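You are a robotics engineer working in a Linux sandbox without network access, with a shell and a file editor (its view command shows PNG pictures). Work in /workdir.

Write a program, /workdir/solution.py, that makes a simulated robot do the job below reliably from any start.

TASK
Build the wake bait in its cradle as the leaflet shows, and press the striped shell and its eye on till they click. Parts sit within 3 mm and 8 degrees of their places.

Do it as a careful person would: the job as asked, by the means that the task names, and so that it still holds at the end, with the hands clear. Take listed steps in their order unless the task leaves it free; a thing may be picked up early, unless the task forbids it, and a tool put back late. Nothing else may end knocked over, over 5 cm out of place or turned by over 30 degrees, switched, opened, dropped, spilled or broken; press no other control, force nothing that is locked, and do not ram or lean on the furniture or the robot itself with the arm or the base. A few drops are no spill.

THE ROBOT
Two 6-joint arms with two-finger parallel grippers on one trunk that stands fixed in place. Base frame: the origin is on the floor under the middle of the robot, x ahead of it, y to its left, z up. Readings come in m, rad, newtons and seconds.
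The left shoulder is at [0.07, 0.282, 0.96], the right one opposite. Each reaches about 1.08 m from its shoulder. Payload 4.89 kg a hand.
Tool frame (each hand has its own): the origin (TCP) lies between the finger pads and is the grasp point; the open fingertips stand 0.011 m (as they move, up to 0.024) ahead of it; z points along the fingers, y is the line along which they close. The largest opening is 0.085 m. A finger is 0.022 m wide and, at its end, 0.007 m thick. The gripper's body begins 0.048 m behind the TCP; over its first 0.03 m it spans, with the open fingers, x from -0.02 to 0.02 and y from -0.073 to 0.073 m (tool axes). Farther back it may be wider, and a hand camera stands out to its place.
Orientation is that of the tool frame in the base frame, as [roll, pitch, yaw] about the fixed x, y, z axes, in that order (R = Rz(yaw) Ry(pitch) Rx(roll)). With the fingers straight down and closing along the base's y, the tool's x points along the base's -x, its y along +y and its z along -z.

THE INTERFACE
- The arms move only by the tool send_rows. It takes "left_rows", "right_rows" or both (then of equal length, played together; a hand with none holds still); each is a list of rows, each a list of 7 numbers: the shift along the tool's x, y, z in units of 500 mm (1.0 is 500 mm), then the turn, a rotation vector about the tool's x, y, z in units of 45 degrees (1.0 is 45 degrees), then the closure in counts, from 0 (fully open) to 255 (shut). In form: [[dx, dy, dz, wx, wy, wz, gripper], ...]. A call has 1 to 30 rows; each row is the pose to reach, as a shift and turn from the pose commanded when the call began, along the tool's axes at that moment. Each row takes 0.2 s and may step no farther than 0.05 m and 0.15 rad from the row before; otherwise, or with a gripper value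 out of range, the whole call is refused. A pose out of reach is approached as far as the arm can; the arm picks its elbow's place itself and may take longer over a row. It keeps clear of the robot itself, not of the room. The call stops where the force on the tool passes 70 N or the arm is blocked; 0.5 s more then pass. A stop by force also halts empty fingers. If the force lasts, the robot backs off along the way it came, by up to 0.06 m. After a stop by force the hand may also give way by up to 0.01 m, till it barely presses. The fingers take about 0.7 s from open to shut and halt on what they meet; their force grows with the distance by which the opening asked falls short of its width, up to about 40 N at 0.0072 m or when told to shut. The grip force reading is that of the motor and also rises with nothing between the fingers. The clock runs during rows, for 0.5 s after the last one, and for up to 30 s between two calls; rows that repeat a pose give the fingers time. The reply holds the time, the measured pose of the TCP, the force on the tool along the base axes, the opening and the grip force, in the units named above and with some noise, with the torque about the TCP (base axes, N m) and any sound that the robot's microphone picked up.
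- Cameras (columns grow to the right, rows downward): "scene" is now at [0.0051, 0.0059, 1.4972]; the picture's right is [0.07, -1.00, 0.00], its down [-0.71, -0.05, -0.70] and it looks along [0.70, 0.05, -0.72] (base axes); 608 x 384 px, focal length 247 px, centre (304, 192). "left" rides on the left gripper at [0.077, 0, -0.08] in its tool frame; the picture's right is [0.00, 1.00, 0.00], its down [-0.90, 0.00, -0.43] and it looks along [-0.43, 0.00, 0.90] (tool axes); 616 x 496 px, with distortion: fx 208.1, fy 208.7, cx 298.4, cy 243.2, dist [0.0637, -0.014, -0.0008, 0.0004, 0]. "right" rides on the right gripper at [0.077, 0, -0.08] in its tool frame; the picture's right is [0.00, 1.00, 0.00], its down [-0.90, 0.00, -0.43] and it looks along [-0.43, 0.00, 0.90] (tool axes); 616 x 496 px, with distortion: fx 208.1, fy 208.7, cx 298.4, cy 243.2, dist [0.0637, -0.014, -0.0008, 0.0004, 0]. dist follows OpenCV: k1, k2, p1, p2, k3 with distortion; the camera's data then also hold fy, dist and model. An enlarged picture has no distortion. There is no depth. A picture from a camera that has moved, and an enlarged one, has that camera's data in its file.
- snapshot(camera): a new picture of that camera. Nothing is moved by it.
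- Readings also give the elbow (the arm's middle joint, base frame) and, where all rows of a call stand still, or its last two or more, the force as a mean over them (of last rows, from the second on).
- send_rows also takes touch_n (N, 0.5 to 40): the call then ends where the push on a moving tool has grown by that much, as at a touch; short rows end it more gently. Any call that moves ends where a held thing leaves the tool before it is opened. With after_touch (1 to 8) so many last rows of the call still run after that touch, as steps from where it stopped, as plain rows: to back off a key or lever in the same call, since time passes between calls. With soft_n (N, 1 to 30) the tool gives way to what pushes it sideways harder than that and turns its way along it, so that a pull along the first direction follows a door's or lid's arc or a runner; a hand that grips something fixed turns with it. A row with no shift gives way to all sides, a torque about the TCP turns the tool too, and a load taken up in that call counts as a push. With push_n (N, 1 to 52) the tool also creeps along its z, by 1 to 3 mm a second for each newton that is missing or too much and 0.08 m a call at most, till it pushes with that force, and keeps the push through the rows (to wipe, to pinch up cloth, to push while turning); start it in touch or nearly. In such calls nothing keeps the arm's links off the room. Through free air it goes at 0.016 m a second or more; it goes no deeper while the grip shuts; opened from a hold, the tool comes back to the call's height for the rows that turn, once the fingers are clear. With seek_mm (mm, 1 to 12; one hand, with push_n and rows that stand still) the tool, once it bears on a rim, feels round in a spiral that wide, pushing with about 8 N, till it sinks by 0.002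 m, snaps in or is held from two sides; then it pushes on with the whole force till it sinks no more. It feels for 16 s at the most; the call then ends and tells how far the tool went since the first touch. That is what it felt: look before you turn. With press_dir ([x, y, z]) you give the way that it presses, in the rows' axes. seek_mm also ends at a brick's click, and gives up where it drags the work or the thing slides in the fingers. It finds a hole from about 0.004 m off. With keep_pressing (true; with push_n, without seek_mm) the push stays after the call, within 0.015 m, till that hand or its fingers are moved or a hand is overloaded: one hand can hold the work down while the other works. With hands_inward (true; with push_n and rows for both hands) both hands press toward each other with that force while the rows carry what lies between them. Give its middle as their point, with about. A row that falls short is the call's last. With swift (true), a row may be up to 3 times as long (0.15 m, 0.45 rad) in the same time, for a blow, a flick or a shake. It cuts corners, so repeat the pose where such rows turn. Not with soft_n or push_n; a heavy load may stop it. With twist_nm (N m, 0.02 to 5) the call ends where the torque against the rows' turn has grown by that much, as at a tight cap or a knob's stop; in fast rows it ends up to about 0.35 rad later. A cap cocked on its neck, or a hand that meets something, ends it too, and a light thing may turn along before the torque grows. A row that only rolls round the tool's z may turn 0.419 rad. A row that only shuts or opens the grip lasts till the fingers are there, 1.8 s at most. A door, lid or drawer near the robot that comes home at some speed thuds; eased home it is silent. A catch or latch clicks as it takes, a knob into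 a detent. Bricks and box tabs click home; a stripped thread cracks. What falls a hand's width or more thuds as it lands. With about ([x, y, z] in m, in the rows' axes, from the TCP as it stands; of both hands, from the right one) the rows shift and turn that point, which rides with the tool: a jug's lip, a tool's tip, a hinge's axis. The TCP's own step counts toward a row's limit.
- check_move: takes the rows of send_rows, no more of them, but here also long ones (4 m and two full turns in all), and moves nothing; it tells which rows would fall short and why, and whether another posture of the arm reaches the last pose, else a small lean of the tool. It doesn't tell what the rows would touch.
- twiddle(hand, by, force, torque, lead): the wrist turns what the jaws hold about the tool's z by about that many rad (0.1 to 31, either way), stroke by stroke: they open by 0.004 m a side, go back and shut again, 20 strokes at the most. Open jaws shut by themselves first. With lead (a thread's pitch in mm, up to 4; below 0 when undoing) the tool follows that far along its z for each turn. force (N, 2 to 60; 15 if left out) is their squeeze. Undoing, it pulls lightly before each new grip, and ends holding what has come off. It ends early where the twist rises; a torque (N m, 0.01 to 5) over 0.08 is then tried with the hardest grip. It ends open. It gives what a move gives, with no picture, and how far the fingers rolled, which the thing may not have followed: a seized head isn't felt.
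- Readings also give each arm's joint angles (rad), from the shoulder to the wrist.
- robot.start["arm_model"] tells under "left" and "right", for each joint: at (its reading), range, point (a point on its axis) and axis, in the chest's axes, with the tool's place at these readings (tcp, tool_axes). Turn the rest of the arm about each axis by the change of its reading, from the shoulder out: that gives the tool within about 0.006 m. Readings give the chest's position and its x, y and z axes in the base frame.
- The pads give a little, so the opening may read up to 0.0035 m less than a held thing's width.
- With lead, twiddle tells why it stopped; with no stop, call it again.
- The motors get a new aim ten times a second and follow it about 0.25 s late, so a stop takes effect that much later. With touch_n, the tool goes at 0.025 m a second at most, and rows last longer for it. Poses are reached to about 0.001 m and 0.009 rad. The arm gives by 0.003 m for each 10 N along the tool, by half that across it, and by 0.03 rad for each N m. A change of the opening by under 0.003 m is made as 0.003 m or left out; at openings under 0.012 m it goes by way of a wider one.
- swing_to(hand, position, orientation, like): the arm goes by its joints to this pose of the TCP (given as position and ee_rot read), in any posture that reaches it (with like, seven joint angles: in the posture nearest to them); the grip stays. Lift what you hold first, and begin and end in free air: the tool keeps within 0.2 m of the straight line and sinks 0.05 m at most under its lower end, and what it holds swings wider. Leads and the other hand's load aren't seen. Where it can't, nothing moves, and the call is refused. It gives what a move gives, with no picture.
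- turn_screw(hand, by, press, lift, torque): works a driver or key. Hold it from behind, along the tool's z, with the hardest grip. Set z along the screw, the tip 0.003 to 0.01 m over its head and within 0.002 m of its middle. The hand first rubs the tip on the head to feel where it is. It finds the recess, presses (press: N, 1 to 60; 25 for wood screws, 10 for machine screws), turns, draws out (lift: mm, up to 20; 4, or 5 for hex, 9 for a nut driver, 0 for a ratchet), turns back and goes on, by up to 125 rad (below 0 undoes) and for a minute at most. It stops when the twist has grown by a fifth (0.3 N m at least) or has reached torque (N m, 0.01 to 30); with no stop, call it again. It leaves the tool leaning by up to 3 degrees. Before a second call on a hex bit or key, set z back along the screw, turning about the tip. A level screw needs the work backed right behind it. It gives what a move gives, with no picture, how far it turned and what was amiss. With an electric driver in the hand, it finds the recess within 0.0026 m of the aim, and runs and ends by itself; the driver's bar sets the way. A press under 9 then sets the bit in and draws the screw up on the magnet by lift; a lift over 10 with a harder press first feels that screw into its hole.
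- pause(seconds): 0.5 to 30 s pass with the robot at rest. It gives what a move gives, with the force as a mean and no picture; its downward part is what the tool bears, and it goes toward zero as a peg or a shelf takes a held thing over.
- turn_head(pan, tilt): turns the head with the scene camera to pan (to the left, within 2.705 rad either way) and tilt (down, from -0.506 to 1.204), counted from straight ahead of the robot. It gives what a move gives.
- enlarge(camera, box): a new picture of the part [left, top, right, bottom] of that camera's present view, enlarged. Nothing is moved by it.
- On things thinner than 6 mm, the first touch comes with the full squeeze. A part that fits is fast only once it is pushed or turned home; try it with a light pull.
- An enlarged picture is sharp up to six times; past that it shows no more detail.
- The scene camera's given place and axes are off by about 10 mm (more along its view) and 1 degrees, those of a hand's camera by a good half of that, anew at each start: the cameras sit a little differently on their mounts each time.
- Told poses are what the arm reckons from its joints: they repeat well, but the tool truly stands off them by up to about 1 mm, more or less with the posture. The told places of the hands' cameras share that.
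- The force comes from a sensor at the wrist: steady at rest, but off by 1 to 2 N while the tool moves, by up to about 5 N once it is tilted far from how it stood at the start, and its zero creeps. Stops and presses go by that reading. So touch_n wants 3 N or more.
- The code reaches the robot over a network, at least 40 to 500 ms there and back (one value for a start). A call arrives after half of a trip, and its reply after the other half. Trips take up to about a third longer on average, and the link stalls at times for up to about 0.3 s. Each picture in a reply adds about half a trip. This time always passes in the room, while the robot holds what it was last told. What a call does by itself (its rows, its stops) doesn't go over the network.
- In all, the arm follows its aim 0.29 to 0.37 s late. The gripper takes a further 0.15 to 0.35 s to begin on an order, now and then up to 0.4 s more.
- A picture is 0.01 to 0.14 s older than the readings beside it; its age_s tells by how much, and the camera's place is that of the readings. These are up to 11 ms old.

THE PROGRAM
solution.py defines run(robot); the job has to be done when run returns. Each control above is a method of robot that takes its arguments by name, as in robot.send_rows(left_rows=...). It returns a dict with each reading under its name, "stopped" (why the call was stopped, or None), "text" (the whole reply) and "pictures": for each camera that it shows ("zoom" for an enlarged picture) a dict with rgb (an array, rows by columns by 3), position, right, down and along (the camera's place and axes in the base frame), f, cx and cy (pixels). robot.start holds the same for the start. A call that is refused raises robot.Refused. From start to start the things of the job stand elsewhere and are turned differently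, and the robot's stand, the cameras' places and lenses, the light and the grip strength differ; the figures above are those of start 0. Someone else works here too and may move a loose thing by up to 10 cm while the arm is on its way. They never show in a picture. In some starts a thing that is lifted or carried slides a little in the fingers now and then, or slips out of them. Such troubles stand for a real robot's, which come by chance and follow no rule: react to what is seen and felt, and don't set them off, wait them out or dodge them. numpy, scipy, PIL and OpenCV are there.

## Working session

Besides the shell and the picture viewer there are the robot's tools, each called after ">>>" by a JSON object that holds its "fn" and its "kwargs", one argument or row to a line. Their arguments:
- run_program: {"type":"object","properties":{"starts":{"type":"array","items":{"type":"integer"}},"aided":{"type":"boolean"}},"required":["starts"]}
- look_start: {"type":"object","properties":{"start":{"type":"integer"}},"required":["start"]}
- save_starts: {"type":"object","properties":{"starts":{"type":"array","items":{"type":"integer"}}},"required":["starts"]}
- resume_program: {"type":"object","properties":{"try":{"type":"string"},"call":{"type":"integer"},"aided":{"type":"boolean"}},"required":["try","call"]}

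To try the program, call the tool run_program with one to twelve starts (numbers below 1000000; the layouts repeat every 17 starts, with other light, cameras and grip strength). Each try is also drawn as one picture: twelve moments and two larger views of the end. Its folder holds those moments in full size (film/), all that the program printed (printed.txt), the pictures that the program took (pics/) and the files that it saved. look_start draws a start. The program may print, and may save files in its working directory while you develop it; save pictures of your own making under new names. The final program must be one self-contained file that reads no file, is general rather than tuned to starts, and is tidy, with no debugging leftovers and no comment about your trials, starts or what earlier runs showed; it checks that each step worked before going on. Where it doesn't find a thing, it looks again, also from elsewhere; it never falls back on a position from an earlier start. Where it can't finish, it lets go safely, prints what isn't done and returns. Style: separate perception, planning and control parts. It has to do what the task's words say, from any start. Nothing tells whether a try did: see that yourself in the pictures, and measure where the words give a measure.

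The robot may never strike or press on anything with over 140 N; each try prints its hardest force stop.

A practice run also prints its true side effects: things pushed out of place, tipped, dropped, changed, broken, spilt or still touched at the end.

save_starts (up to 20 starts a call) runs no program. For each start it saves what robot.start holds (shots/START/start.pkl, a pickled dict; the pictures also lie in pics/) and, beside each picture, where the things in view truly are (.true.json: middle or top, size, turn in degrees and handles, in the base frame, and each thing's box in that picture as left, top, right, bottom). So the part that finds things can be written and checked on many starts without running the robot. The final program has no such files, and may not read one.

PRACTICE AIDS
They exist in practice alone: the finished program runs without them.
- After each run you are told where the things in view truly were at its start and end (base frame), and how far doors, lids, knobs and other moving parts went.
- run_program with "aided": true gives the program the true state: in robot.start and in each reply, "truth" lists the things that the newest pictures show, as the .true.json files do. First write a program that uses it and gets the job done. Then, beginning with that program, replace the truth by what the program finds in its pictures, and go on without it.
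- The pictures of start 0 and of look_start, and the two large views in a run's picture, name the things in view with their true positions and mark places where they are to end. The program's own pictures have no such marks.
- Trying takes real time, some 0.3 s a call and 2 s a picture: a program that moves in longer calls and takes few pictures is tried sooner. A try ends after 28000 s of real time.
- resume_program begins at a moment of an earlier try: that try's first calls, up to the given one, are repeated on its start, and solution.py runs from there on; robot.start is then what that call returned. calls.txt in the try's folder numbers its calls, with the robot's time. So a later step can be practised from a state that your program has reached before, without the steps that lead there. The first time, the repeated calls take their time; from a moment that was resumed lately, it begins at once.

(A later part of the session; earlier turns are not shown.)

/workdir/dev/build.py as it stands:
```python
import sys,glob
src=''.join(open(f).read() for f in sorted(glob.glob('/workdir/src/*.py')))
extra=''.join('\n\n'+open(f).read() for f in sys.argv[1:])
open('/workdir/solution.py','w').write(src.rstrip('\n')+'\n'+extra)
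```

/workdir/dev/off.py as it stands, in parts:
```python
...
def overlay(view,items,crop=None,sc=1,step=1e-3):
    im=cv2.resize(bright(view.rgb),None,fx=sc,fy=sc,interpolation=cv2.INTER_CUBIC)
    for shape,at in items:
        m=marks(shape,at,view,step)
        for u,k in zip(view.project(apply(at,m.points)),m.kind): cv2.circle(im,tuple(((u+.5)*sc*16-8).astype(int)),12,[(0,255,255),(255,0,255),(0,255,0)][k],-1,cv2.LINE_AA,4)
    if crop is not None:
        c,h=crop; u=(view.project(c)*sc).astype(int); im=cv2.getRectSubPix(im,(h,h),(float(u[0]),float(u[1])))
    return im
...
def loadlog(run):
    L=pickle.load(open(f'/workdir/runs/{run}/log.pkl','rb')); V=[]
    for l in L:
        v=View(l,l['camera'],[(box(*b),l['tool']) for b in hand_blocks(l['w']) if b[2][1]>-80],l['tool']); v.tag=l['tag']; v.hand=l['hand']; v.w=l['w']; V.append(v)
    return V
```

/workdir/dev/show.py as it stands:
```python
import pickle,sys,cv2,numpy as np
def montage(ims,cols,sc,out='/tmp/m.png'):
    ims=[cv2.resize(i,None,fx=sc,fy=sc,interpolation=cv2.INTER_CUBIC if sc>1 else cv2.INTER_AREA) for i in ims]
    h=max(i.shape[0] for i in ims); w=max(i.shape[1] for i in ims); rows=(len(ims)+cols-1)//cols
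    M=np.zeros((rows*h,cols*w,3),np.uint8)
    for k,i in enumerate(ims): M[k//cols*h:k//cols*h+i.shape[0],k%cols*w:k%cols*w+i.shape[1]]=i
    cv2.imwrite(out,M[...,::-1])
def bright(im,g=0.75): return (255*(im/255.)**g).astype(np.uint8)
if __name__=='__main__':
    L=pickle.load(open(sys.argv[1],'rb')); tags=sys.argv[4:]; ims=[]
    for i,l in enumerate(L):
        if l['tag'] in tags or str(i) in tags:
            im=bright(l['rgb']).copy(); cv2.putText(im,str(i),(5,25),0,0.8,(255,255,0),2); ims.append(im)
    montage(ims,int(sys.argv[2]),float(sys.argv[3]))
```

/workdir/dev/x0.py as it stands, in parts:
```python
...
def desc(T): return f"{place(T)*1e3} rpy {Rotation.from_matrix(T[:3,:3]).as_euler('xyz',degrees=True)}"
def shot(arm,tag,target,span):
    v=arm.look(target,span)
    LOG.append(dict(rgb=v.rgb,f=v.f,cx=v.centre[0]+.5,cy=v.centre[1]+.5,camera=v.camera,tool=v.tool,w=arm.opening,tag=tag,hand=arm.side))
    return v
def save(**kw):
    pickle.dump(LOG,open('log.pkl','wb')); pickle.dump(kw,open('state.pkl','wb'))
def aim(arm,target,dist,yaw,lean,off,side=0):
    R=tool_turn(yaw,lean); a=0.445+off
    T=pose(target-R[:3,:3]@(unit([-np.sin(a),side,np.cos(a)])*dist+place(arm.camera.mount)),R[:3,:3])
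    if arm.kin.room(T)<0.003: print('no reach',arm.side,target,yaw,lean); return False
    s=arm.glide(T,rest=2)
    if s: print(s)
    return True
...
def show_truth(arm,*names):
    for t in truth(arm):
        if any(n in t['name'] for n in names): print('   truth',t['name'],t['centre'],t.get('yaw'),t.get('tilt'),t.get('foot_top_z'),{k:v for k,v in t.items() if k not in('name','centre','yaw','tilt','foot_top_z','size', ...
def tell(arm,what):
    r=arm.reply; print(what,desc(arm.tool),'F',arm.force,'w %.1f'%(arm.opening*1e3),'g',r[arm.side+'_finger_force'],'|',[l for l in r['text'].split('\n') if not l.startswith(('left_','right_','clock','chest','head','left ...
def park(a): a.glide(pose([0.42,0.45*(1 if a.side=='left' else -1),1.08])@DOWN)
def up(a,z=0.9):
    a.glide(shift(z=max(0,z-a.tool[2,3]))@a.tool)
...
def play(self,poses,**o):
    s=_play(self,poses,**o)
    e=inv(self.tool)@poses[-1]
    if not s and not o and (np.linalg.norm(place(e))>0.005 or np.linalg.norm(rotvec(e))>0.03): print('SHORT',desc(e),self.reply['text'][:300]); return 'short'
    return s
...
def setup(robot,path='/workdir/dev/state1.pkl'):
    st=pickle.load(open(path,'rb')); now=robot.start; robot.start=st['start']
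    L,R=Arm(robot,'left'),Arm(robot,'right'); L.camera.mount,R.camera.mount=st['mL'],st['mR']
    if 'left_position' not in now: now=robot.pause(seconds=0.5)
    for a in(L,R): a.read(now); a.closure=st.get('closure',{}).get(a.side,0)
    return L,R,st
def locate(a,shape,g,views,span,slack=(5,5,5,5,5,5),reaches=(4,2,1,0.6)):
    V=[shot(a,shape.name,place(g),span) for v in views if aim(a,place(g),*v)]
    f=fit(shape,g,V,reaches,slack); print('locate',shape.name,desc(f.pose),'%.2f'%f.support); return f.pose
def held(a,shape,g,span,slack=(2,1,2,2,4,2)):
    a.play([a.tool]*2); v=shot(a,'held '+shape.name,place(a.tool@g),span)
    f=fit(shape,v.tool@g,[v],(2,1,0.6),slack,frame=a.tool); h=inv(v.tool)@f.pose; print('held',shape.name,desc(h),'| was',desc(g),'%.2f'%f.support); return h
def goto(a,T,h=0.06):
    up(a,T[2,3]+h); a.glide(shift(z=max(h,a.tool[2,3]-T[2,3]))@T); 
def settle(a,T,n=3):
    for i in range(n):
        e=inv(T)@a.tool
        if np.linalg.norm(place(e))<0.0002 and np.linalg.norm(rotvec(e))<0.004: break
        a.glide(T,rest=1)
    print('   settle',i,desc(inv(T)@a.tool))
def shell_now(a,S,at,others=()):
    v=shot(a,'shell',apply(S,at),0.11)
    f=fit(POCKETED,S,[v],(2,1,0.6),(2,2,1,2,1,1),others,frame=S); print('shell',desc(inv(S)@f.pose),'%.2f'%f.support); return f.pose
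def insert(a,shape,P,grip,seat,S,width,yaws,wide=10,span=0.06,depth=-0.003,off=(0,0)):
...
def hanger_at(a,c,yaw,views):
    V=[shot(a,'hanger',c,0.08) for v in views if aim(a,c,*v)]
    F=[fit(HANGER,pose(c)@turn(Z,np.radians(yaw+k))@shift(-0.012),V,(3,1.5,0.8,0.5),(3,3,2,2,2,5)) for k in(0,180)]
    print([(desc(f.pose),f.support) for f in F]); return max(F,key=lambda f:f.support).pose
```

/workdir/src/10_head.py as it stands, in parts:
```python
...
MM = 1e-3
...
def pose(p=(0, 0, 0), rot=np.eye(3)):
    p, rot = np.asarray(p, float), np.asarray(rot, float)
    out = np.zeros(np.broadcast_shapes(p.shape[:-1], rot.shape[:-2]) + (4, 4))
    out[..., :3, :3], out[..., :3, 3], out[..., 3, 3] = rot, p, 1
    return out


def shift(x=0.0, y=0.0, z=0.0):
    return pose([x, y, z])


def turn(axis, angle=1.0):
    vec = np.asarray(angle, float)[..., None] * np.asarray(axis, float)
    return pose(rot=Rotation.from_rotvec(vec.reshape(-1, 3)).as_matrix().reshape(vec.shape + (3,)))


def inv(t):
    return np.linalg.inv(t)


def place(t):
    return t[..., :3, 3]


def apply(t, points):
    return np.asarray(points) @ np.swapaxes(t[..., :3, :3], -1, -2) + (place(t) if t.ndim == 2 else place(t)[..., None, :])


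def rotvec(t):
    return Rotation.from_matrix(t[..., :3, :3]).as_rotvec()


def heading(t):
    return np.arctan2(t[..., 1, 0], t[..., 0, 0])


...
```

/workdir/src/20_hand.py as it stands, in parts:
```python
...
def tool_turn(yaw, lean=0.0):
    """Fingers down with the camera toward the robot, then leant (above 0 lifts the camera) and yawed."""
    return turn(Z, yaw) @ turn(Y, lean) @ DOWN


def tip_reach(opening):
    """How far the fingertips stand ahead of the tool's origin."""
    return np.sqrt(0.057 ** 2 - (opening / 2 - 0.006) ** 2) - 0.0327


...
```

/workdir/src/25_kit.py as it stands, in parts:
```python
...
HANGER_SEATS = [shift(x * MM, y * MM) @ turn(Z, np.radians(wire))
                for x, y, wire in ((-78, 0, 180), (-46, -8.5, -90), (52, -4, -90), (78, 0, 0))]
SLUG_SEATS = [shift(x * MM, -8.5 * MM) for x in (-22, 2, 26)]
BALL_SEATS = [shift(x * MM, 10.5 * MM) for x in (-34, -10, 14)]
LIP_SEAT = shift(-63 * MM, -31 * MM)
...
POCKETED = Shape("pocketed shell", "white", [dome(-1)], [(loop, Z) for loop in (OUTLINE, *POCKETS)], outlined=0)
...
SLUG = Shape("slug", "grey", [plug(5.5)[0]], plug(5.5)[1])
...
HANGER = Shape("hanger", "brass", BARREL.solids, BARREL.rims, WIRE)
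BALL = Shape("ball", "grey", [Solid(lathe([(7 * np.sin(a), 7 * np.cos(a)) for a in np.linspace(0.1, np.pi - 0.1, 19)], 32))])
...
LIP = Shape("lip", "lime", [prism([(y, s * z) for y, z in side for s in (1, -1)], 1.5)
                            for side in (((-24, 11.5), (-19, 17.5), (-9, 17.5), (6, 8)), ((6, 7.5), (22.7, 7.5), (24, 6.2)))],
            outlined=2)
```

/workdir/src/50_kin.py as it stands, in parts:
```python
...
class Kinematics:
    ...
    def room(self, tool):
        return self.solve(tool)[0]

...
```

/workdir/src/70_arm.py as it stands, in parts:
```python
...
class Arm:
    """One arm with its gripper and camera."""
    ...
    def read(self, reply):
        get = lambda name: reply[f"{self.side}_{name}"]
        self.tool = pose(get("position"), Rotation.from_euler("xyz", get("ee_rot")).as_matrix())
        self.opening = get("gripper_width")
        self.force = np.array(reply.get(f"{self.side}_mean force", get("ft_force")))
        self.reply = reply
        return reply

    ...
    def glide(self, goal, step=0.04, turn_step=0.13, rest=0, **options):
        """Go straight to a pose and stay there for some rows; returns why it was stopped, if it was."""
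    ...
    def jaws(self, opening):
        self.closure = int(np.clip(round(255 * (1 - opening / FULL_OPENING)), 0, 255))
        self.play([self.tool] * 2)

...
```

View /tmp/m.png

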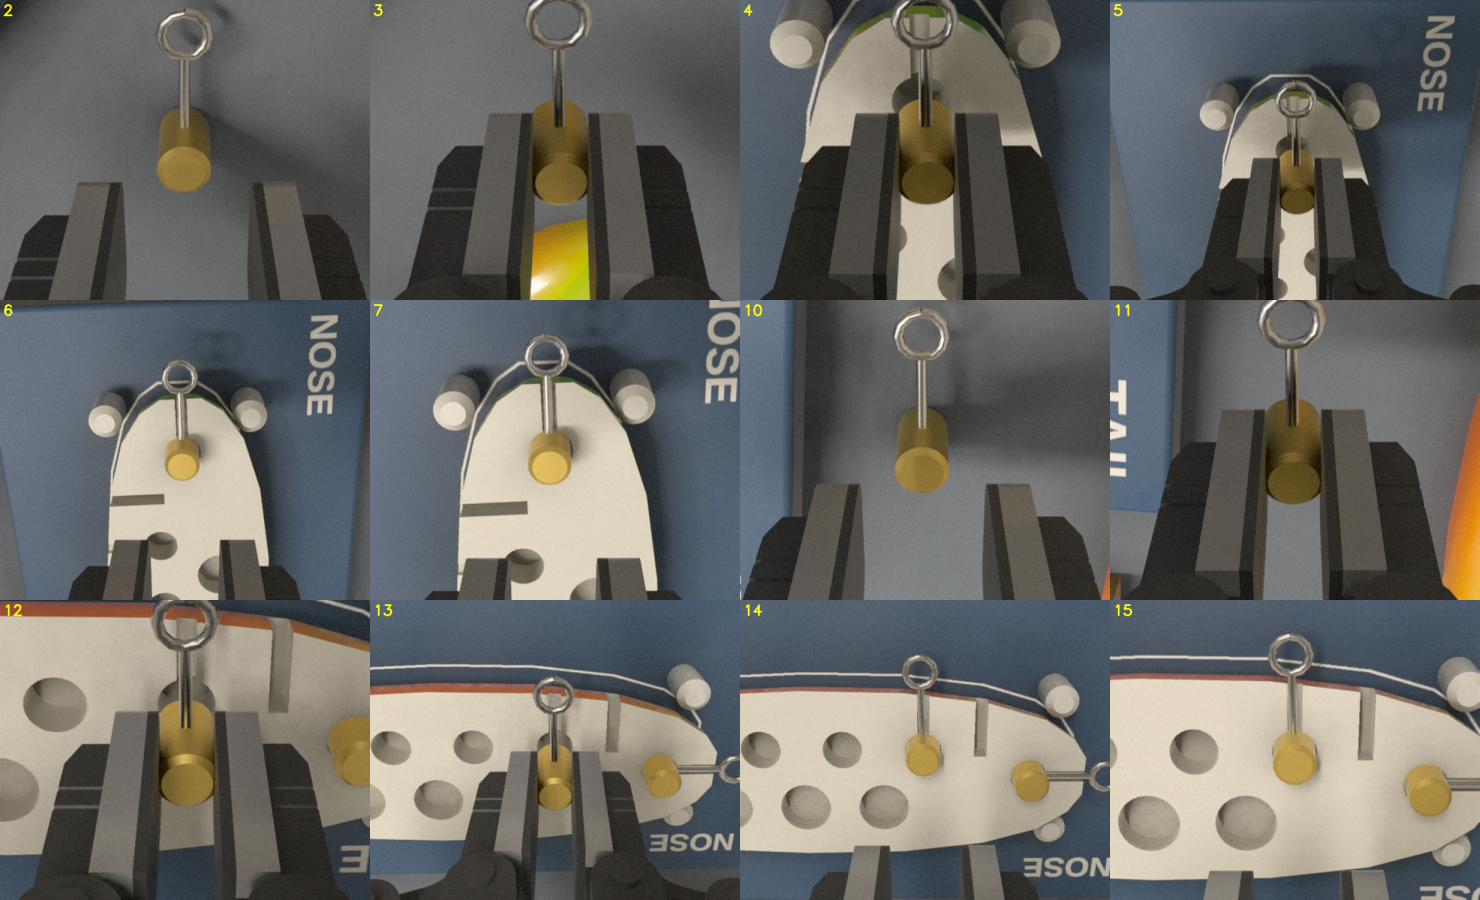

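```bash
cd /workdir && cat > dev/x4.py <<'E'
def run(robot):
    L,R,st=setup(robot,'/workdir/runs/011_start1/state.pkl'); S=st['S']; up(L);park(L); a=R
    for c,yaw,seat in(((0.885,-0.222,0.7575),86,HANGER_SEATS[2]),((0.635,-0.213,0.7575),25,HANGER_SEATS[3])):
        up(a); P=hanger_at(a,np.array(c),yaw,[(0.18,0,-0.1,-0.3),(0.18,0,-0.3,0.1,0.3)])
        S=insert(a,HANGER,P,0.002,seat,S,0.01,heading(P)+np.pi,depth=0)
    up(a);park(a);a=L
    for c,yaw,seat in(((0.645,-0.021,0.7575),0,SLUG_SEATS[0]),((0.669,0.239,0.7575),1.57,SLUG_SEATS[1]),((0.682,0.314,0.749),1.57,SLUG_SEATS[2])):
        up(a,0.92); P=locate(a,SLUG,pose(c),[(0.2,0.8,-0.1,-0.3),(0.2,0.8,-0.3,0.1,0.3)],0.08,(3,3,2,2,2,.1),(3,1.5,0.8,0.5))
        S=insert(a,SLUG,P,0.002,seat,S,0.011,yaw,depth=0)
    show_truth(a,'pocketed','slug')
    for c,seat in(((0.671,0.205,0.767),BALL_SEATS[1]),((0.721,0.205,0.767),BALL_SEATS[0]),((0.771,0.205,0.767),BALL_SEATS[2])):
        up(a); P=locate(a,BALL,pose(c),[(0.18,0,-0.1,-0.3),(0.18,0,-0.3,0.1,0.3)],0.08,(3,3,2,.1,.1,.1),(3,1.5,0.8,0.5))
        S=insert(a,BALL,P,-0.002,seat,S,0.014,0,depth=0.004)
    show_truth(a,'pocketed','ball','slug','hanger')
    st['S']=S; st['closure']={x.side:x.closure for x in(L,R)}; save(**st)
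E
python3 dev/build.py dev/x0.py dev/x4.py
```

```text
(no output)
```

>>> {"fn": "resume_program", "kwargs": {
  "try": "011_start1",
  "call": 117,
  "aided": true
}}

```text
start 1: the program ran to its end; ended at 566 s after 277 calls; force stops 0; side effects: none; picture: runs/012_start1/film.png
truly, at the start (base frame, m): lure cradle middle [0.736, 0.025, 0.764], turned -90.0 degrees; pocketed lure shell middle [0.891, 0.155, 0.758], turned -88.0 degrees; ballast slug middle [0.682, 0.314, 0.749], turned 82.0 degrees; rattle ball middle [0.671, 0.205, 0.767], turned -90.0 degrees; ballast slug middle [0.645, -0.021, 0.758], turned 158.0 degrees; rattle ball middle [0.721, 0.205, 0.767], turned -90.0 degrees; ballast slug middle [0.669, 0.239, 0.758], turned -146.0 degrees; rattle ball middle [0.771, 0.205, 0.767], turned -90.0 degrees; hook hanger middle [0.885, -0.222, 0.758], turned 86.0 degrees; hook hanger middle [0.819, -0.038, 0.758], turned 95.0 degrees; hook hanger middle [0.832, 0.052, 0.758], turned 130.0 degrees; hook hanger middle [0.635, -0.213, 0.758], turned 25.0 degrees; diving lip middle [0.73, -0.22, 0.768], turned -90.0 degrees; striped lure shell middle [0.891, -0.085, 0.758], turned -92.0 degrees; lure eye middle [0.778, -0.183, 0.756], turned 37.0 degrees; teal t-shirt middle [0.776, 0.464, 0.779], its own corners (two of the hem, then the upper outer ends) [[0.771, 0.383, 0.746], [0.753, 0.459, 0.745], [0.874, 0.48, 0.745], [0.703, 0.403, 0.747]], the middle of its top edge [0.829, 0.555, 0.746], 17% lying open
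truly, at the end (base frame, m): lure cradle middle [0.736, 0.025, 0.764], turned -90.0 degrees; pocketed lure shell middle [0.736, 0.025, 0.774], turned -89.0 degrees; ballast slug middle [0.728, -0.001, 0.782], turned 80.0 degrees; rattle ball middle [0.746, 0.035, 0.783], turned 93.0 degrees; ballast slug middle [0.727, 0.046, 0.782], turned -110.0 degrees; rattle ball middle [0.745, 0.059, 0.783], turned 91.0 degrees; ballast slug middle [0.728, 0.022, 0.782], turned -146.0 degrees; rattle ball middle [0.746, 0.011, 0.783], turned 91.0 degrees; hook hanger middle [0.721, -0.027, 0.782], turned -179.0 degrees; hook hanger middle [0.715, 0.07, 0.782], turned -177.0 degrees; hook hanger middle [0.734, 0.115, 0.782], turned 92.0 degrees; hook hanger middle [0.737, -0.065, 0.782], turned -90.0 degrees; diving lip middle [0.73, -0.22, 0.768], turned -90.0 degrees; striped lure shell middle [0.891, -0.085, 0.758], turned -92.0 degrees; lure eye middle [0.778, -0.183, 0.756], turned 37.0 degrees; wake bait kit board middle [0.796, 0.025, 0.752], turned -90.0 degrees
4.4 g 0.0 | [] []
shut [720.9 203.9 787.9] rpy [179.97  -0.4  179.68] F [ 0.24  0.58 -0.04] w 14.0 g 27.2 | [] []
held ball [-0.36  0.1  22.4 ] rpy [179.97   0.38 179.76] | was [-0.45  0.55 22.24] rpy [179.96   0.4  179.68] 0.82
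held ball [-0.33  0.16 22.49] rpy [179.99   0.36 179.71] | was [-0.36  0.1  22.4 ] rpy [179.97   0.38 179.76] 0.78
shell [ 0.02  0.31 -0.1 ] rpy [ 0.08  0.04 -0.05] 0.89
   settle 2 [-0.62  0.35  0.04] rpy [0.15 0.09 0.18]
touch [746.8  58.7 807.6] rpy [179.68  -1.03   1.38] F [-1.1  0.  -0.4] w 14.0 g 27.1 | [] []
[-0.44  0.02  3.84] rpy [0.37 0.03 0.27] [-0.9 -0.4  0.4]
shell [ 0.12 -0.03 -0.12] rpy [-0.15  0.07 -0.08] 0.83
placed [0.01 0.04 0.77] rpy [-0.    0.   -0.35] 0.8666666666666667
locate ball [771.1  204.24 765.61] rpy [ 0. -0.  0.] 0.89
   settle 2 [-0.4   0.06  0.1 ] rpy [-0.09  0.   -0.09]
last look [-0.59  0.33 -0.01] rpy [0.   0.   0.21] 0.9786424647526522
at grasp [770.5 204.3 788.3] rpy [179.91  -0.11 179.56] F [ 0.05  0.42 -0.57] w 24.4 g 0.1 | [] []
shut [770.5 204.3 788.3] rpy [179.91  -0.11 179.56] F [ 0.17  0.42 -0.5 ] w 14.0 g 26.3 | [] []
held ball [-0.59  0.07 23.33] rpy [179.9   -0.04 179.55] | was [-0.64 -0.09 22.69] rpy [179.91   0.11 179.56] 0.86
held ball [-0.75  0.14 23.62] rpy [179.91  -0.13 179.52] | was [-0.59  0.07 23.33] rpy [179.9   -0.04 179.55] 0.92
shell [-0.   -0.28  0.2 ] rpy [ 0.02 -0.12  0.1 ] 0.85
   settle 2 [-0.16  0.36  0.22] rpy [-0.32  0.23  0.04]
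touch [747.3  10.2 809.1] rpy [-179.79   -1.03    1.09] F [-0.4  0.  -0.8] w 14.0 g 26.3 | [] []
[0.09 0.17 4.18] rpy [-0.21  0.23 -0.04] [-0.4 -0.9 -0.1]
shell [-0.04 -0.11 -0.18] rpy [-0.06 -0.04  0.  ] 0.81
placed [-0.01  0.04  0.73] rpy [ 0.01 -0.03 -0.03] 0.7866666666666666
   truth pocketed lure shell [0.736, 0.025, 0.774] -89.0 2 [0.764, 0.783] {}
   truth ballast slug [0.728, -0.001, 0.782] 80.0 2 [0.773, 0.791] {}
   truth rattle ball [0.746, 0.035, 0.783] 93.0 32 [0.773, 0.793] {}
   truth ballast slug [0.727, 0.046, 0.782] -110.0 2 [0.773, 0.791] {}
   truth rattle ball [0.745, 0.059, 0.783] 91.0 31 [0.773, 0.792] {}
   truth ballast slug [0.728, 0.022, 0.782] -146.0 2 [0.773, 0.791] {}
   truth rattle ball [0.746, 0.011, 0.783] 91.0 25 [0.773, 0.792] {}
   truth hook hanger [0.721, -0.027, 0.782] -179.0 2 [0.772, 0.791] {}
   truth hook hanger [0.715, 0.07, 0.782] -177.0 2 [0.772, 0.791] {}
   truth hook hanger [0.734, 0.115, 0.782] 92.0 2 [0.773, 0.792] {}
   truth hook hanger [0.737, -0.065, 0.782] -90.0 2 [0.773, 0.792] {}
```

```bash
cd /workdir && grep -v -E "^(at grasp|shut|   truth)" runs/012_start1/printed.txt | cut -c1-150 | head -75
```

```text
[('[ 884.26 -234.05  756.94] rpy [ 0.06 -0.37 86.14]', 0.6397891831451195), ('[ 885.71 -210.06  757.7 ] rpy [  0.04  -0.25 -93.97]', 0.236473362406819
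   settle 2 [ 0.09  0.54 -0.97] rpy [-0.26 -0.4  -0.09]
last look [ 0.77  0.05 -0.07] rpy [-0.02  0.07  1.61] 0.7751605227359398
held hanger [-0.59  0.61 25.82] rpy [-179.07    0.     -0.17] | was [-0.85  0.77 25.66] rpy [-179.85    0.26   -0.14] 0.56
held hanger [-0.82  0.66 26.1 ] rpy [-178.68    0.99    1.72] | was [-0.59  0.61 25.82] rpy [-179.07    0.     -0.17] 0.56
shell [-0.64  0.5  -0.19] rpy [-0.17 -0.24 -0.36] 0.96
   settle 2 [ 0.14 -0.44  0.21] rpy [0.01 0.13 0.32]
touch [730.7 -27.5 806.8] rpy [ 178.93    3.5  -178.3 ] F [ 0.6 -0.5  0.6] w 10.0 g 27.8 | [] []
[-0.14 -0.36 -0.12] rpy [0.03 0.38 0.2 ] [ 0.1 -0.5  0.7]
shell [0.09 0.19 0.  ] rpy [ 0.19 -0.14  0.59] 0.98
placed [-0.07 -0.03  1.02] rpy [ 0.2  -0.09  1.53] 0.5522888951553713
[('[ 624.43 -217.83  757.14] rpy [-0.   -0.25 26.07]', 0.5982080204735644), ('[ 645.8  -206.93  758.06] rpy [  -0.21   -0.35 -155.59]', 0.190325970196
   settle 2 [ 0.12 -0.53  0.64] rpy [-0.09  0.11 -0.12]
last look [ 0.39  0.47 -0.08] rpy [-0.02  0.07 -2.33] 0.7686191235975497
held hanger [-0.6   0.34 26.18] rpy [178.74  -0.31  -0.59] | was [-0.39  0.48 26.35] rpy [179.74  -0.04   0.06] 0.43
held hanger [-0.7   0.41 26.45] rpy [178.22   0.11  -1.53] | was [-0.6   0.34 26.18] rpy [178.74  -0.31  -0.59] 0.56
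shell [0.7  0.49 0.46] rpy [-0.31 -0.21 -0.01] 0.89
   settle 2 [-0.29 -0.48 -0.14] rpy [-0.07 -0.26  0.08]
touch [736.5 -53.7 811.9] rpy [-176.3     0.    -91.21] F [ 0.4 -0.5  0.1] w 10.0 g 26.1 | ["stopped in row 10 (right hand): the force on the tool cha
[-0.38 -0.33  3.38] rpy [-0.06  0.27 -0.07] [-0.4  0.1  0.4]
shell [-0.53 -0.78  0.19] rpy [-0.28 -0.27  0.67] 0.94
placed [-0.04  0.01  0.41] rpy [ 0.45 -0.08 -0.1 ] 0.5553331555758168
locate slug [645.12 -21.6  756.91] rpy [ 0.21 -0.04 -0.  ] 0.77
   settle 2 [0.42 0.   0.61] rpy [ 0.32  0.23 -0.09]
last look [-0.68  0.26  0.02] rpy [-0.02  0.02  0.58] 0.7977997947970794
held slug [ 0.8   0.04 26.12] rpy [ 179.98    0.19 -179.91] | was [-0.14 -1.   26.29] rpy [-180.     -0.13 -179.91] 0.93
held slug [ 0.67  0.14 26.37] rpy [-179.94    0.18 -179.89] | was [ 0.8   0.04 26.12] rpy [ 179.98    0.19 -179.91] 0.86
shell [ 0.4  -0.93 -0.29] rpy [0.08 0.71 0.25] 0.94
   settle 2 [-0.48  0.93 -0.05] rpy [ 0.14  0.11 -0.1 ]
touch [726.4  47.9 807.5] rpy [-178.48   -0.17  -88.64] F [-0.4  0.9 -0.5] w 10.8 g 24.3 | [] []
[0.7  0.07 0.12] rpy [0.32 0.11 0.05] [-0.2  1.1  0.4]
shell [ 0.07 -0.17  0.23] rpy [-0.03 -0.11 -0.82] 0.96
placed [-0.04 -0.2  -1.03] rpy [ 0.09  0.06 -0.23] 0.5514790466973888
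locate slug [669.05 238.63 757.12] rpy [ 0.28 -0.18 -0.  ] 0.72
   settle 2 [ 0.03  0.45 -0.08] rpy [-0.02 -0.11  0.02]
last look [-0.01 -0.79 -0.01] rpy [-0.02  0.03  0.73] 0.7884799293650869
held slug [-0.3   0.12 26.38] rpy [-178.94   -0.11  -90.08] | was [-0.21  0.63 26.08] rpy [-179.32    0.22  -90.07] 0.96
held slug [-0.18  0.14 26.31] rpy [-179.4    -0.13  -90.1 ] | was [-0.3   0.12 26.38] rpy [-178.94   -0.11  -90.08] 0.94
shell [ 0.17  0.03 -0.02] rpy [-0.07  0.12 -0.02] 0.89
   settle 2 [-0.23 -0.2  -0.52] rpy [-0.38  0.15  0.33]
touch [726.7  21.6 807.5] rpy [-178.19    0.29  -89.38] F [-0.2  0.2 -0.4] w 10.8 g 24.2 | [] []
[-0.06 -0.44 -0.06] rpy [-0.14 -0.13  0.18] [-0.5 -0.5  0.2]
shell [0.24 0.3  0.09] rpy [ 0.13 -0.14  0.57] 0.87
placed [ 0.14 -0.04 -0.69] rpy [-0.02  0.05  0.28] 0.5297800023086936
locate slug [682.3  313.52 747.83] rpy [0.33 0.01 0.  ] 0.77
   settle 2 [-0.08  0.3  -0.17] rpy [-0.03  0.11  0.14]
last look [-0.09 -0.68 -0.  ] rpy [-0.02  0.04  1.55] 0.8737681997711199
held slug [ 0.5   0.15 26.5 ] rpy [-179.93   -0.56  -90.19] | was [ 0.46  0.32 26.37] rpy [179.93  -0.04 -90.18] 0.92
held slug [ 0.57  0.17 26.49] rpy [179.86  -0.56 -90.22] | was [ 0.5   0.15 26.5 ] rpy [-179.93   -0.56  -90.19] 0.95
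shell [ 0.56 -0.05 -0.05] rpy [0.12 0.14 0.04] 0.75
   settle 2 [ 0.56 -0.65 -0.29] rpy [-0.1  -0.15 -0.32]
touch [727.3  -2.5 816. ] rpy [-178.13    0.17  -88.64] F [-0.5  1.5 -0.7] w 10.8 g 24.3 | ["stopped in row 7 (left hand): the force on the tool chang
[ 0.01 -0.43  8.21] rpy [0.03 0.04 0.32] [-0.5  1.8 -0.3]
shell [-0.23 -0.24  0.14] rpy [-0.05 -0.12  0.21] 0.83
placed [-0.26  0.01 -0.27] rpy [-0.13 -0.33  0.28] 0.5351379619660782
locate ball [671.55 204.5  765.37] rpy [-0.  0. -0.] 0.78
   settle 2 [ 0.25 -0.3   0.16] rpy [-0.03  0.   -0.02]
last look [-0.71  0.08 -0.01] rpy [-0.   -0.    0.07] 0.9124926965389596
held ball [ 0.4   0.06 22.21] rpy [-179.51   -0.01  179.96] | was [ 0.15 -0.51 22.54] rpy [-179.51    0.    179.98] 0.95
held ball [ 0.53  0.15 22.18] rpy [-179.52   -0.05  179.88] | was [ 0.4   0.06 22.21] rpy [-179.51   -0.01  179.96] 0.98
shell [-0.35  0.8  -0.46] rpy [-0.74  0.2   0.05] 0.89
   settle 2 [-0.35 -0.24 -0.26] rpy [-0.39  0.01  0.33]
touch [746.6  34.7 807.2] rpy [-179.91   -1.09    1.38] F [-0.4  0.9 -0.3] w 14.0 g 25.7 | [] []
[-0.62 -0.12  3.55] rpy [-0.08  0.01  0.13] [-0.4  0.5  1.1]
shell [-0.05 -0.4  -0.11] rpy [-0.17 -0.02 -0.13] 0.85
placed [-0.01 -0.15  0.77] rpy [-0.01 -0.01  0.19] 0.8393214379799994
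locate ball [721.2  204.46 765.66] rpy [ 0. -0.  0.] 0.84
   settle 2 [0.6  0.24 0.05] rpy [-0.03 -0.11 -0.21]
last look [-0.78 -0.11 -0.02] rpy [ 0.   -0.   -0.17] 0.8946847027216694
held ball [-0.36  0.1  22.4 ] rpy [179.97   0.38 179.76] | was [-0.45  0.55 22.24] rpy [179.96   0.4  179.68] 0.82
held ball [-0.33  0.16 22.49] rpy [179.99   0.36 179.71] | was [-0.36  0.1  22.4 ] rpy [179.97   0.38 179.76] 0.78
shell [ 0.02  0.31 -0.1 ] rpy [ 0.08  0.04 -0.05] 0.89
   settle 2 [-0.62  0.35  0.04] rpy [0.15 0.09 0.18]
touch [746.8  58.7 807.6] rpy [179.68  -1.03   1.38] F [-1.1  0.  -0.4] w 14.0 g 27.1 | [] []
[-0.44  0.02  3.84] rpy [0.37 0.03 0.27] [-0.9 -0.4  0.4]
```

```bash
cd /workdir && cat > dev/x5.py <<'E'
def run(robot):
    L,R,st=setup(robot,'/workdir/runs/012_start1/state.pkl'); S=st['S']; up(L);park(L); a=R
    # positioning test
    T=shift(0.75,-0.1,0.9)@tool_turn(0.3); a.glide(T,rest=2); print(desc(inv(T)@a.tool))
    for i in range(4): a.play([a.tool]*2); print(' hold',desc(inv(T)@a.tool))
    for i in range(3): a.read(robot.pause(seconds=1)); print(' pause',desc(inv(T)@a.tool))
    for i in range(6): a.play([T]*3); print(' fix',desc(inv(T)@a.tool))
    for d in (0.2,0.2,0.2,0.2,-0.2,-0.2,-0.2,-0.2): a.play([a.tool@shift(d*MM)]*3); print(' step',d,desc(inv(T)@a.tool))
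    g=shift(0.73,-0.22,0.768)@turn(Z,-np.pi/2)
    P=locate(a,LIP,g,[(0.17,-1.57,-0.4,0.1),(0.17,1.57,-0.4,0.1),(0.18,0,-0.1,-0.1)],0.08,(3,3,2,5,3,3),(3,1.5,0.8,0.5))
    g=shift(0.891,-0.085,0.7485)@turn(Z,np.radians(-92)); e=apply(g,[-0.07,0.007,0.014])
    for v in[(0.2,0,-0.1,-0.3),(0.2,0,-0.55,0.2),(0.2,-1.57,-0.55,0.2),(0.2,1.57,-0.55,0.2),(0.2,0.8,-0.5,0.2)]:
        if aim(a,place(g),*v): shot(a,'striped',place(g),0.22); shot(a,'socket',e,0.06)
    T=pose(apply(P,[0,-0.01,0]))@shift(z=0.005+tip_reach(0.003))@tool_turn(heading(P)-np.pi/2)
    a.jaws(0.014); goto(a,T); a.glide(T,step=0.01,rest=2); tell(a,'at grasp'); a.jaws(0); tell(a,'shut')
    h=inv(a.tool)@P; a.glide(shift(z=0.04)@a.tool,step=0.01); h=held(a,LIP,h,0.08,(2,1,2,1,3,1))
    seat=LIP_SEAT; T=S@seat@inv(h); print('room',a.kin.room(T)); goto(a,T); a.glide(shift(z=0.014)@T,rest=2); h=held(a,LIP,h,0.08,(2,1,2,1,3,1))
    S=shell_now(a,S,np.array([-0.05,0,0]))
    T=S@seat@inv(h); a.glide(shift(z=0.011)@T,step=0.005,rest=1); settle(a,shift(z=0.011)@T); f0=a.force
    a.glide(shift(z=-0.001)@T,step=0.001,touch_n=4); tell(a,'touch'); print(desc(inv(S@seat)@a.tool@h),a.force-f0)
    a.jaws(0.012); up(a,0.87); show_truth(a,'lip','pocketed')
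    S=locate(a,POCKETED,S,[(0.2,0,-0.1,-0.2),(0.2,0,-0.45,0.1),(0.2,1.2,0,-0.2)],0.24)
    P=locate(a,LIP,S@seat,[(0.17,-1.57,-0.4,0.1),(0.17,1.57,-0.4,0.1),(0.18,0,-0.1,-0.1)],0.08,(3,3,2,5,3,3),(3,1.5,0.8,0.5)); print(desc(inv(S)@P))
    st['S']=S; st['closure']={x.side:x.closure for x in(L,R)}; save(**st)
E
python3 dev/build.py dev/x0.py dev/x5.py; tail -1 runs/012_start1/calls.txt
```

```text
394 565.8 s snapshot
```

>>> {"fn": "resume_program", "kwargs": {
  "try": "012_start1",
  "call": 394,
  "aided": true
}}

```text
start 1: the program ran to its end; ended at 716 s after 83 calls; force stops 0; side effects: none; picture: runs/013_start1/film.png
truly, at the start (base frame, m): lure cradle middle [0.736, 0.025, 0.764], turned -90.0 degrees; pocketed lure shell middle [0.891, 0.155, 0.758], turned -88.0 degrees; ballast slug middle [0.682, 0.314, 0.749], turned 82.0 degrees; rattle ball middle [0.671, 0.205, 0.767], turned -90.0 degrees; ballast slug middle [0.645, -0.021, 0.758], turned 158.0 degrees; rattle ball middle [0.721, 0.205, 0.767], turned -90.0 degrees; ballast slug middle [0.669, 0.239, 0.758], turned -146.0 degrees; rattle ball middle [0.771, 0.205, 0.767], turned -90.0 degrees; hook hanger middle [0.885, -0.222, 0.758], turned 86.0 degrees; hook hanger middle [0.819, -0.038, 0.758], turned 95.0 degrees; hook hanger middle [0.832, 0.052, 0.758], turned 130.0 degrees; hook hanger middle [0.635, -0.213, 0.758], turned 25.0 degrees; diving lip middle [0.73, -0.22, 0.768], turned -90.0 degrees; striped lure shell middle [0.891, -0.085, 0.758], turned -92.0 degrees; lure eye middle [0.778, -0.183, 0.756], turned 37.0 degrees; teal t-shirt middle [0.776, 0.464, 0.779], its own corners (two of the hem, then the upper outer ends) [[0.771, 0.383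, 0.746], [0.753, 0.459, 0.745], [0.874, 0.48, 0.745], [0.703, 0.403, 0.747]], the middle of its top edge [0.829, 0.555, 0.746], 17% lying open
truly, at the end (base frame, m): lure cradle middle [0.736, 0.025, 0.764], turned -90.0 degrees; pocketed lure shell middle [0.736, 0.025, 0.774], turned -89.0 degrees; ballast slug middle [0.727, -0.001, 0.782], turned 79.0 degrees; rattle ball middle [0.745, 0.036, 0.783], turned 91.0 degrees; ballast slug middle [0.727, 0.046, 0.782], turned -110.0 degrees; rattle ball middle [0.745, 0.06, 0.783], turned 89.0 degrees; ballast slug middle [0.728, 0.023, 0.782], turned -146.0 degrees; rattle ball middle [0.746, 0.012, 0.783], turned 89.0 degrees; hook hanger middle [0.72, -0.027, 0.782], turned -180.0 degrees; hook hanger middle [0.715, 0.07, 0.782], turned -178.0 degrees; hook hanger middle [0.734, 0.115, 0.782], turned 91.0 degrees; hook hanger middle [0.736, -0.065, 0.782], turned -91.0 degrees; diving lip middle [0.704, 0.088, 0.787], turned -89.0 degrees; striped lure shell middle [0.891, -0.085, 0.758], turned -92.0 degrees; lure eye middle [0.778, -0.183, 0.756], turned 37.0 degrees; wake bait kit board middle [0.796, 0.025, 0.752], turned -90.0 degrees
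[-0.09  0.29  0.3 ] rpy [-0.09  0.   -0.21]
 hold [-0.18  0.26  0.2 ] rpy [-0.09  0.   -0.21]
 hold [-0.18  0.26  0.2 ] rpy [-0.09  0.   -0.21]
 hold [-0.15  0.16  0.2 ] rpy [-0.09  0.   -0.21]
 hold [-0.15  0.16  0.2 ] rpy [-0.09  0.   -0.21]
 pause [-0.09  0.29  0.2 ] rpy [-0.09  0.   -0.21]
 pause [-0.09  0.29  0.2 ] rpy [-0.09  0.   -0.21]
 pause [-0.15  0.16  0.2 ] rpy [-0.09  0.   -0.21]
 fix [-0.18  0.26  0.2 ] rpy [-0.09  0.    0.25]
 fix [ 0.21 -0.67  0.2 ] rpy [ 0.38  0.11 -0.21]
 fix [-0.06  0.19  0.2 ] rpy [-0.09  0.    0.25]
 fix [ 0.13  0.25 -0.5 ] rpy [-0.09  0.   -0.21]
 fix [ 0.24 -0.76  0.2 ] rpy [-0.09  0.    0.25]
 fix [-0.06  0.19  0.3 ] rpy [-0.09  0.   -0.21]
 step 0.2 [-0.15  0.16  0.2 ] rpy [-0.09  0.   -0.21]
 step 0.2 [-0.06  0.19  0.2 ] rpy [-0.09  0.   -0.21]
 step 0.2 [1.06 0.64 0.2 ] rpy [-0.09  0.   -0.21]
 step 0.2 [1.06 0.64 0.2 ] rpy [-0.09  0.   -0.21]
 step -0.2 [0.96 0.61 0.2 ] rpy [-0.09  0.   -0.21]
 step -0.2 [1.06 0.64 0.2 ] rpy [-0.09  0.   -0.21]
 step -0.2 [-0.15  0.48  0.2 ] rpy [-0.09  0.   -0.21]
 step -0.2 [-0.05  0.51  0.1 ] rpy [-0.09  0.   -0.21]
locate lip [ 730.46 -219.9   766.86] rpy [ -0.5    0.   -90.15] 0.65
no reach right [ 0.89 -0.09  0.75] -1.57 -0.55
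at grasp [ 720.9 -220.4  796.7] rpy [-179.98    0.11   -0.17] F [ 1.11 -0.16 -0.54] w 13.6 g 0.1 | [] []
shut [ 720.9 -220.3  796.8] rpy [-179.98    0.11   -0.17] F [ 1.03 -0.19 -0.5 ] w 3.2 g 36.0 | [] []
held lip [ 8.99  0.22 29.74] rpy [179.36  -0.23  89.89] | was [ 9.61 -0.42 29.92] rpy [179.61   0.02  89.97] 0.99
room 0.040755493773565424
held lip [ 8.92  0.15 30.07] rpy [179.85  -0.25  89.84] | was [ 8.99  0.22 29.74] rpy [179.36  -0.23  89.89] 0.91
shell [-1.19  0.43  0.11] rpy [-0.03  0.1  -0.39] 0.84
   settle 2 [ 0.42 -0.23 -0.7 ] rpy [-0.06 -0.04 -0.08]
touch [695.3  88.8 816.1] rpy [179.79  -1.32   0.8 ] F [ 1.3 -0.4  1.2] w 3.2 g 35.3 | ["stopped in row 11 (right hand): the force on the tool changed by as much as was asked; the commanded pose now lies on the row's line, as far along as the tool got"] []
[-0.77  0.18  5.56] rpy [ 0.36 -0.    0.19] [0.1 0.2 1.9]
   truth pocketed lure shell [0.736, 0.025, 0.774] -89.0 2 [0.764, 0.783] {}
   truth diving lip [0.704, 0.088, 0.787] -89.0 16 [0.764, 0.81] {}
locate pocketed shell [735.97  24.84 781.45] rpy [  2.43   0.02 -89.56] 0.81
locate lip [704.92  88.06 782.48] rpy [  3.44   0.15 -89.52] 0.49
[-63.46 -30.5    2.31] rpy [1.01 0.13 0.04]
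```

```bash
cd /workdir && python3 - <<'E'
exec(open('/workdir/dev/off.py').read())
V=loadlog('013_start1'); print([(i,v.tag) for i,v in enumerate(V)])
P=shift(0.73046,-0.2199,0.76686)@turn(Z,np.radians(-90.15))
montage([overlay(V[i],[(LIP,P)]) for i in(0,1)]+[bright(V[i].rgb) for i in(11,13,14,17,18,19)],4,0.75)
E
```

```text
[(0, 'lip'), (1, 'lip'), (2, 'lip'), (3, 'striped'), (4, 'socket'), (5, 'striped'), (6, 'socket'), (7, 'striped'), (8, 'socket'), (9, 'striped'), (10, 'socket'), (11, 'held lip'), (12, 'held lip'), (13, 'shell'), (14, 'pocketed shell'), (15, 'pocketed shell'), (16, 'pocketed shell'), (17, 'lip'), (18, 'lip'), (19, 'lip')]
```

View /tmp/m.png

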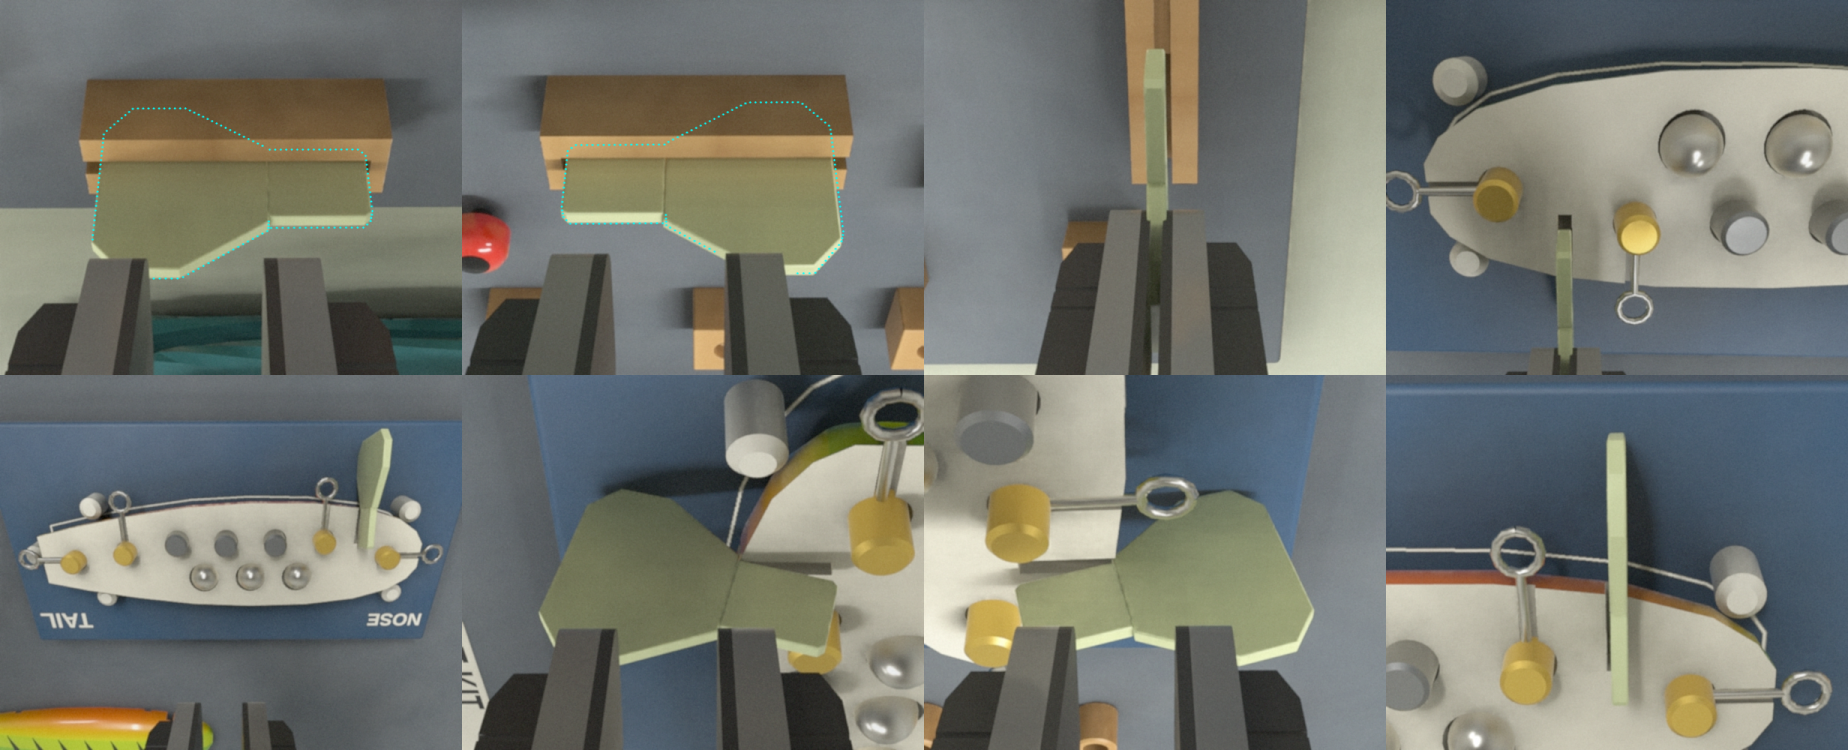

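```bash
cd /workdir && cat > dev/x6.py <<'E'
def run(robot):
    L,R=Arm(robot,'left'),Arm(robot,'right')
    for a,T in((R,shift(0.75,-0.1,0.92)@tool_turn(0.3)),(L,shift(0.62,0.3,0.95)@tool_turn(1.2,0.5))):
        a.glide(T,rest=2)
        for ax in range(6):
            out=[]
            for i in range(16):
                d=np.zeros(6); d[ax]=0.3*MM if ax<3 else 0.002
                Rm=a.tool[:3,:3]; row=[*(Rm.T@d[:3]/0.5),*(Rm.T@d[3:]/(np.pi/4)),0]
                a.read(robot.send_rows(**{a.side+'_rows':[row,row]}))
                out.append([*(place(a.tool)*1e3),*(rotvec(a.tool@inv(T))*1e3),*a.reply[a.side+'_joint angles']])
            out=np.array(out); print(a.side,ax); print((out[:,:6]-out[0,:6]).T.round(1))
E
python3 dev/build.py dev/x0.py dev/x6.py
```

```text
(no output)
```

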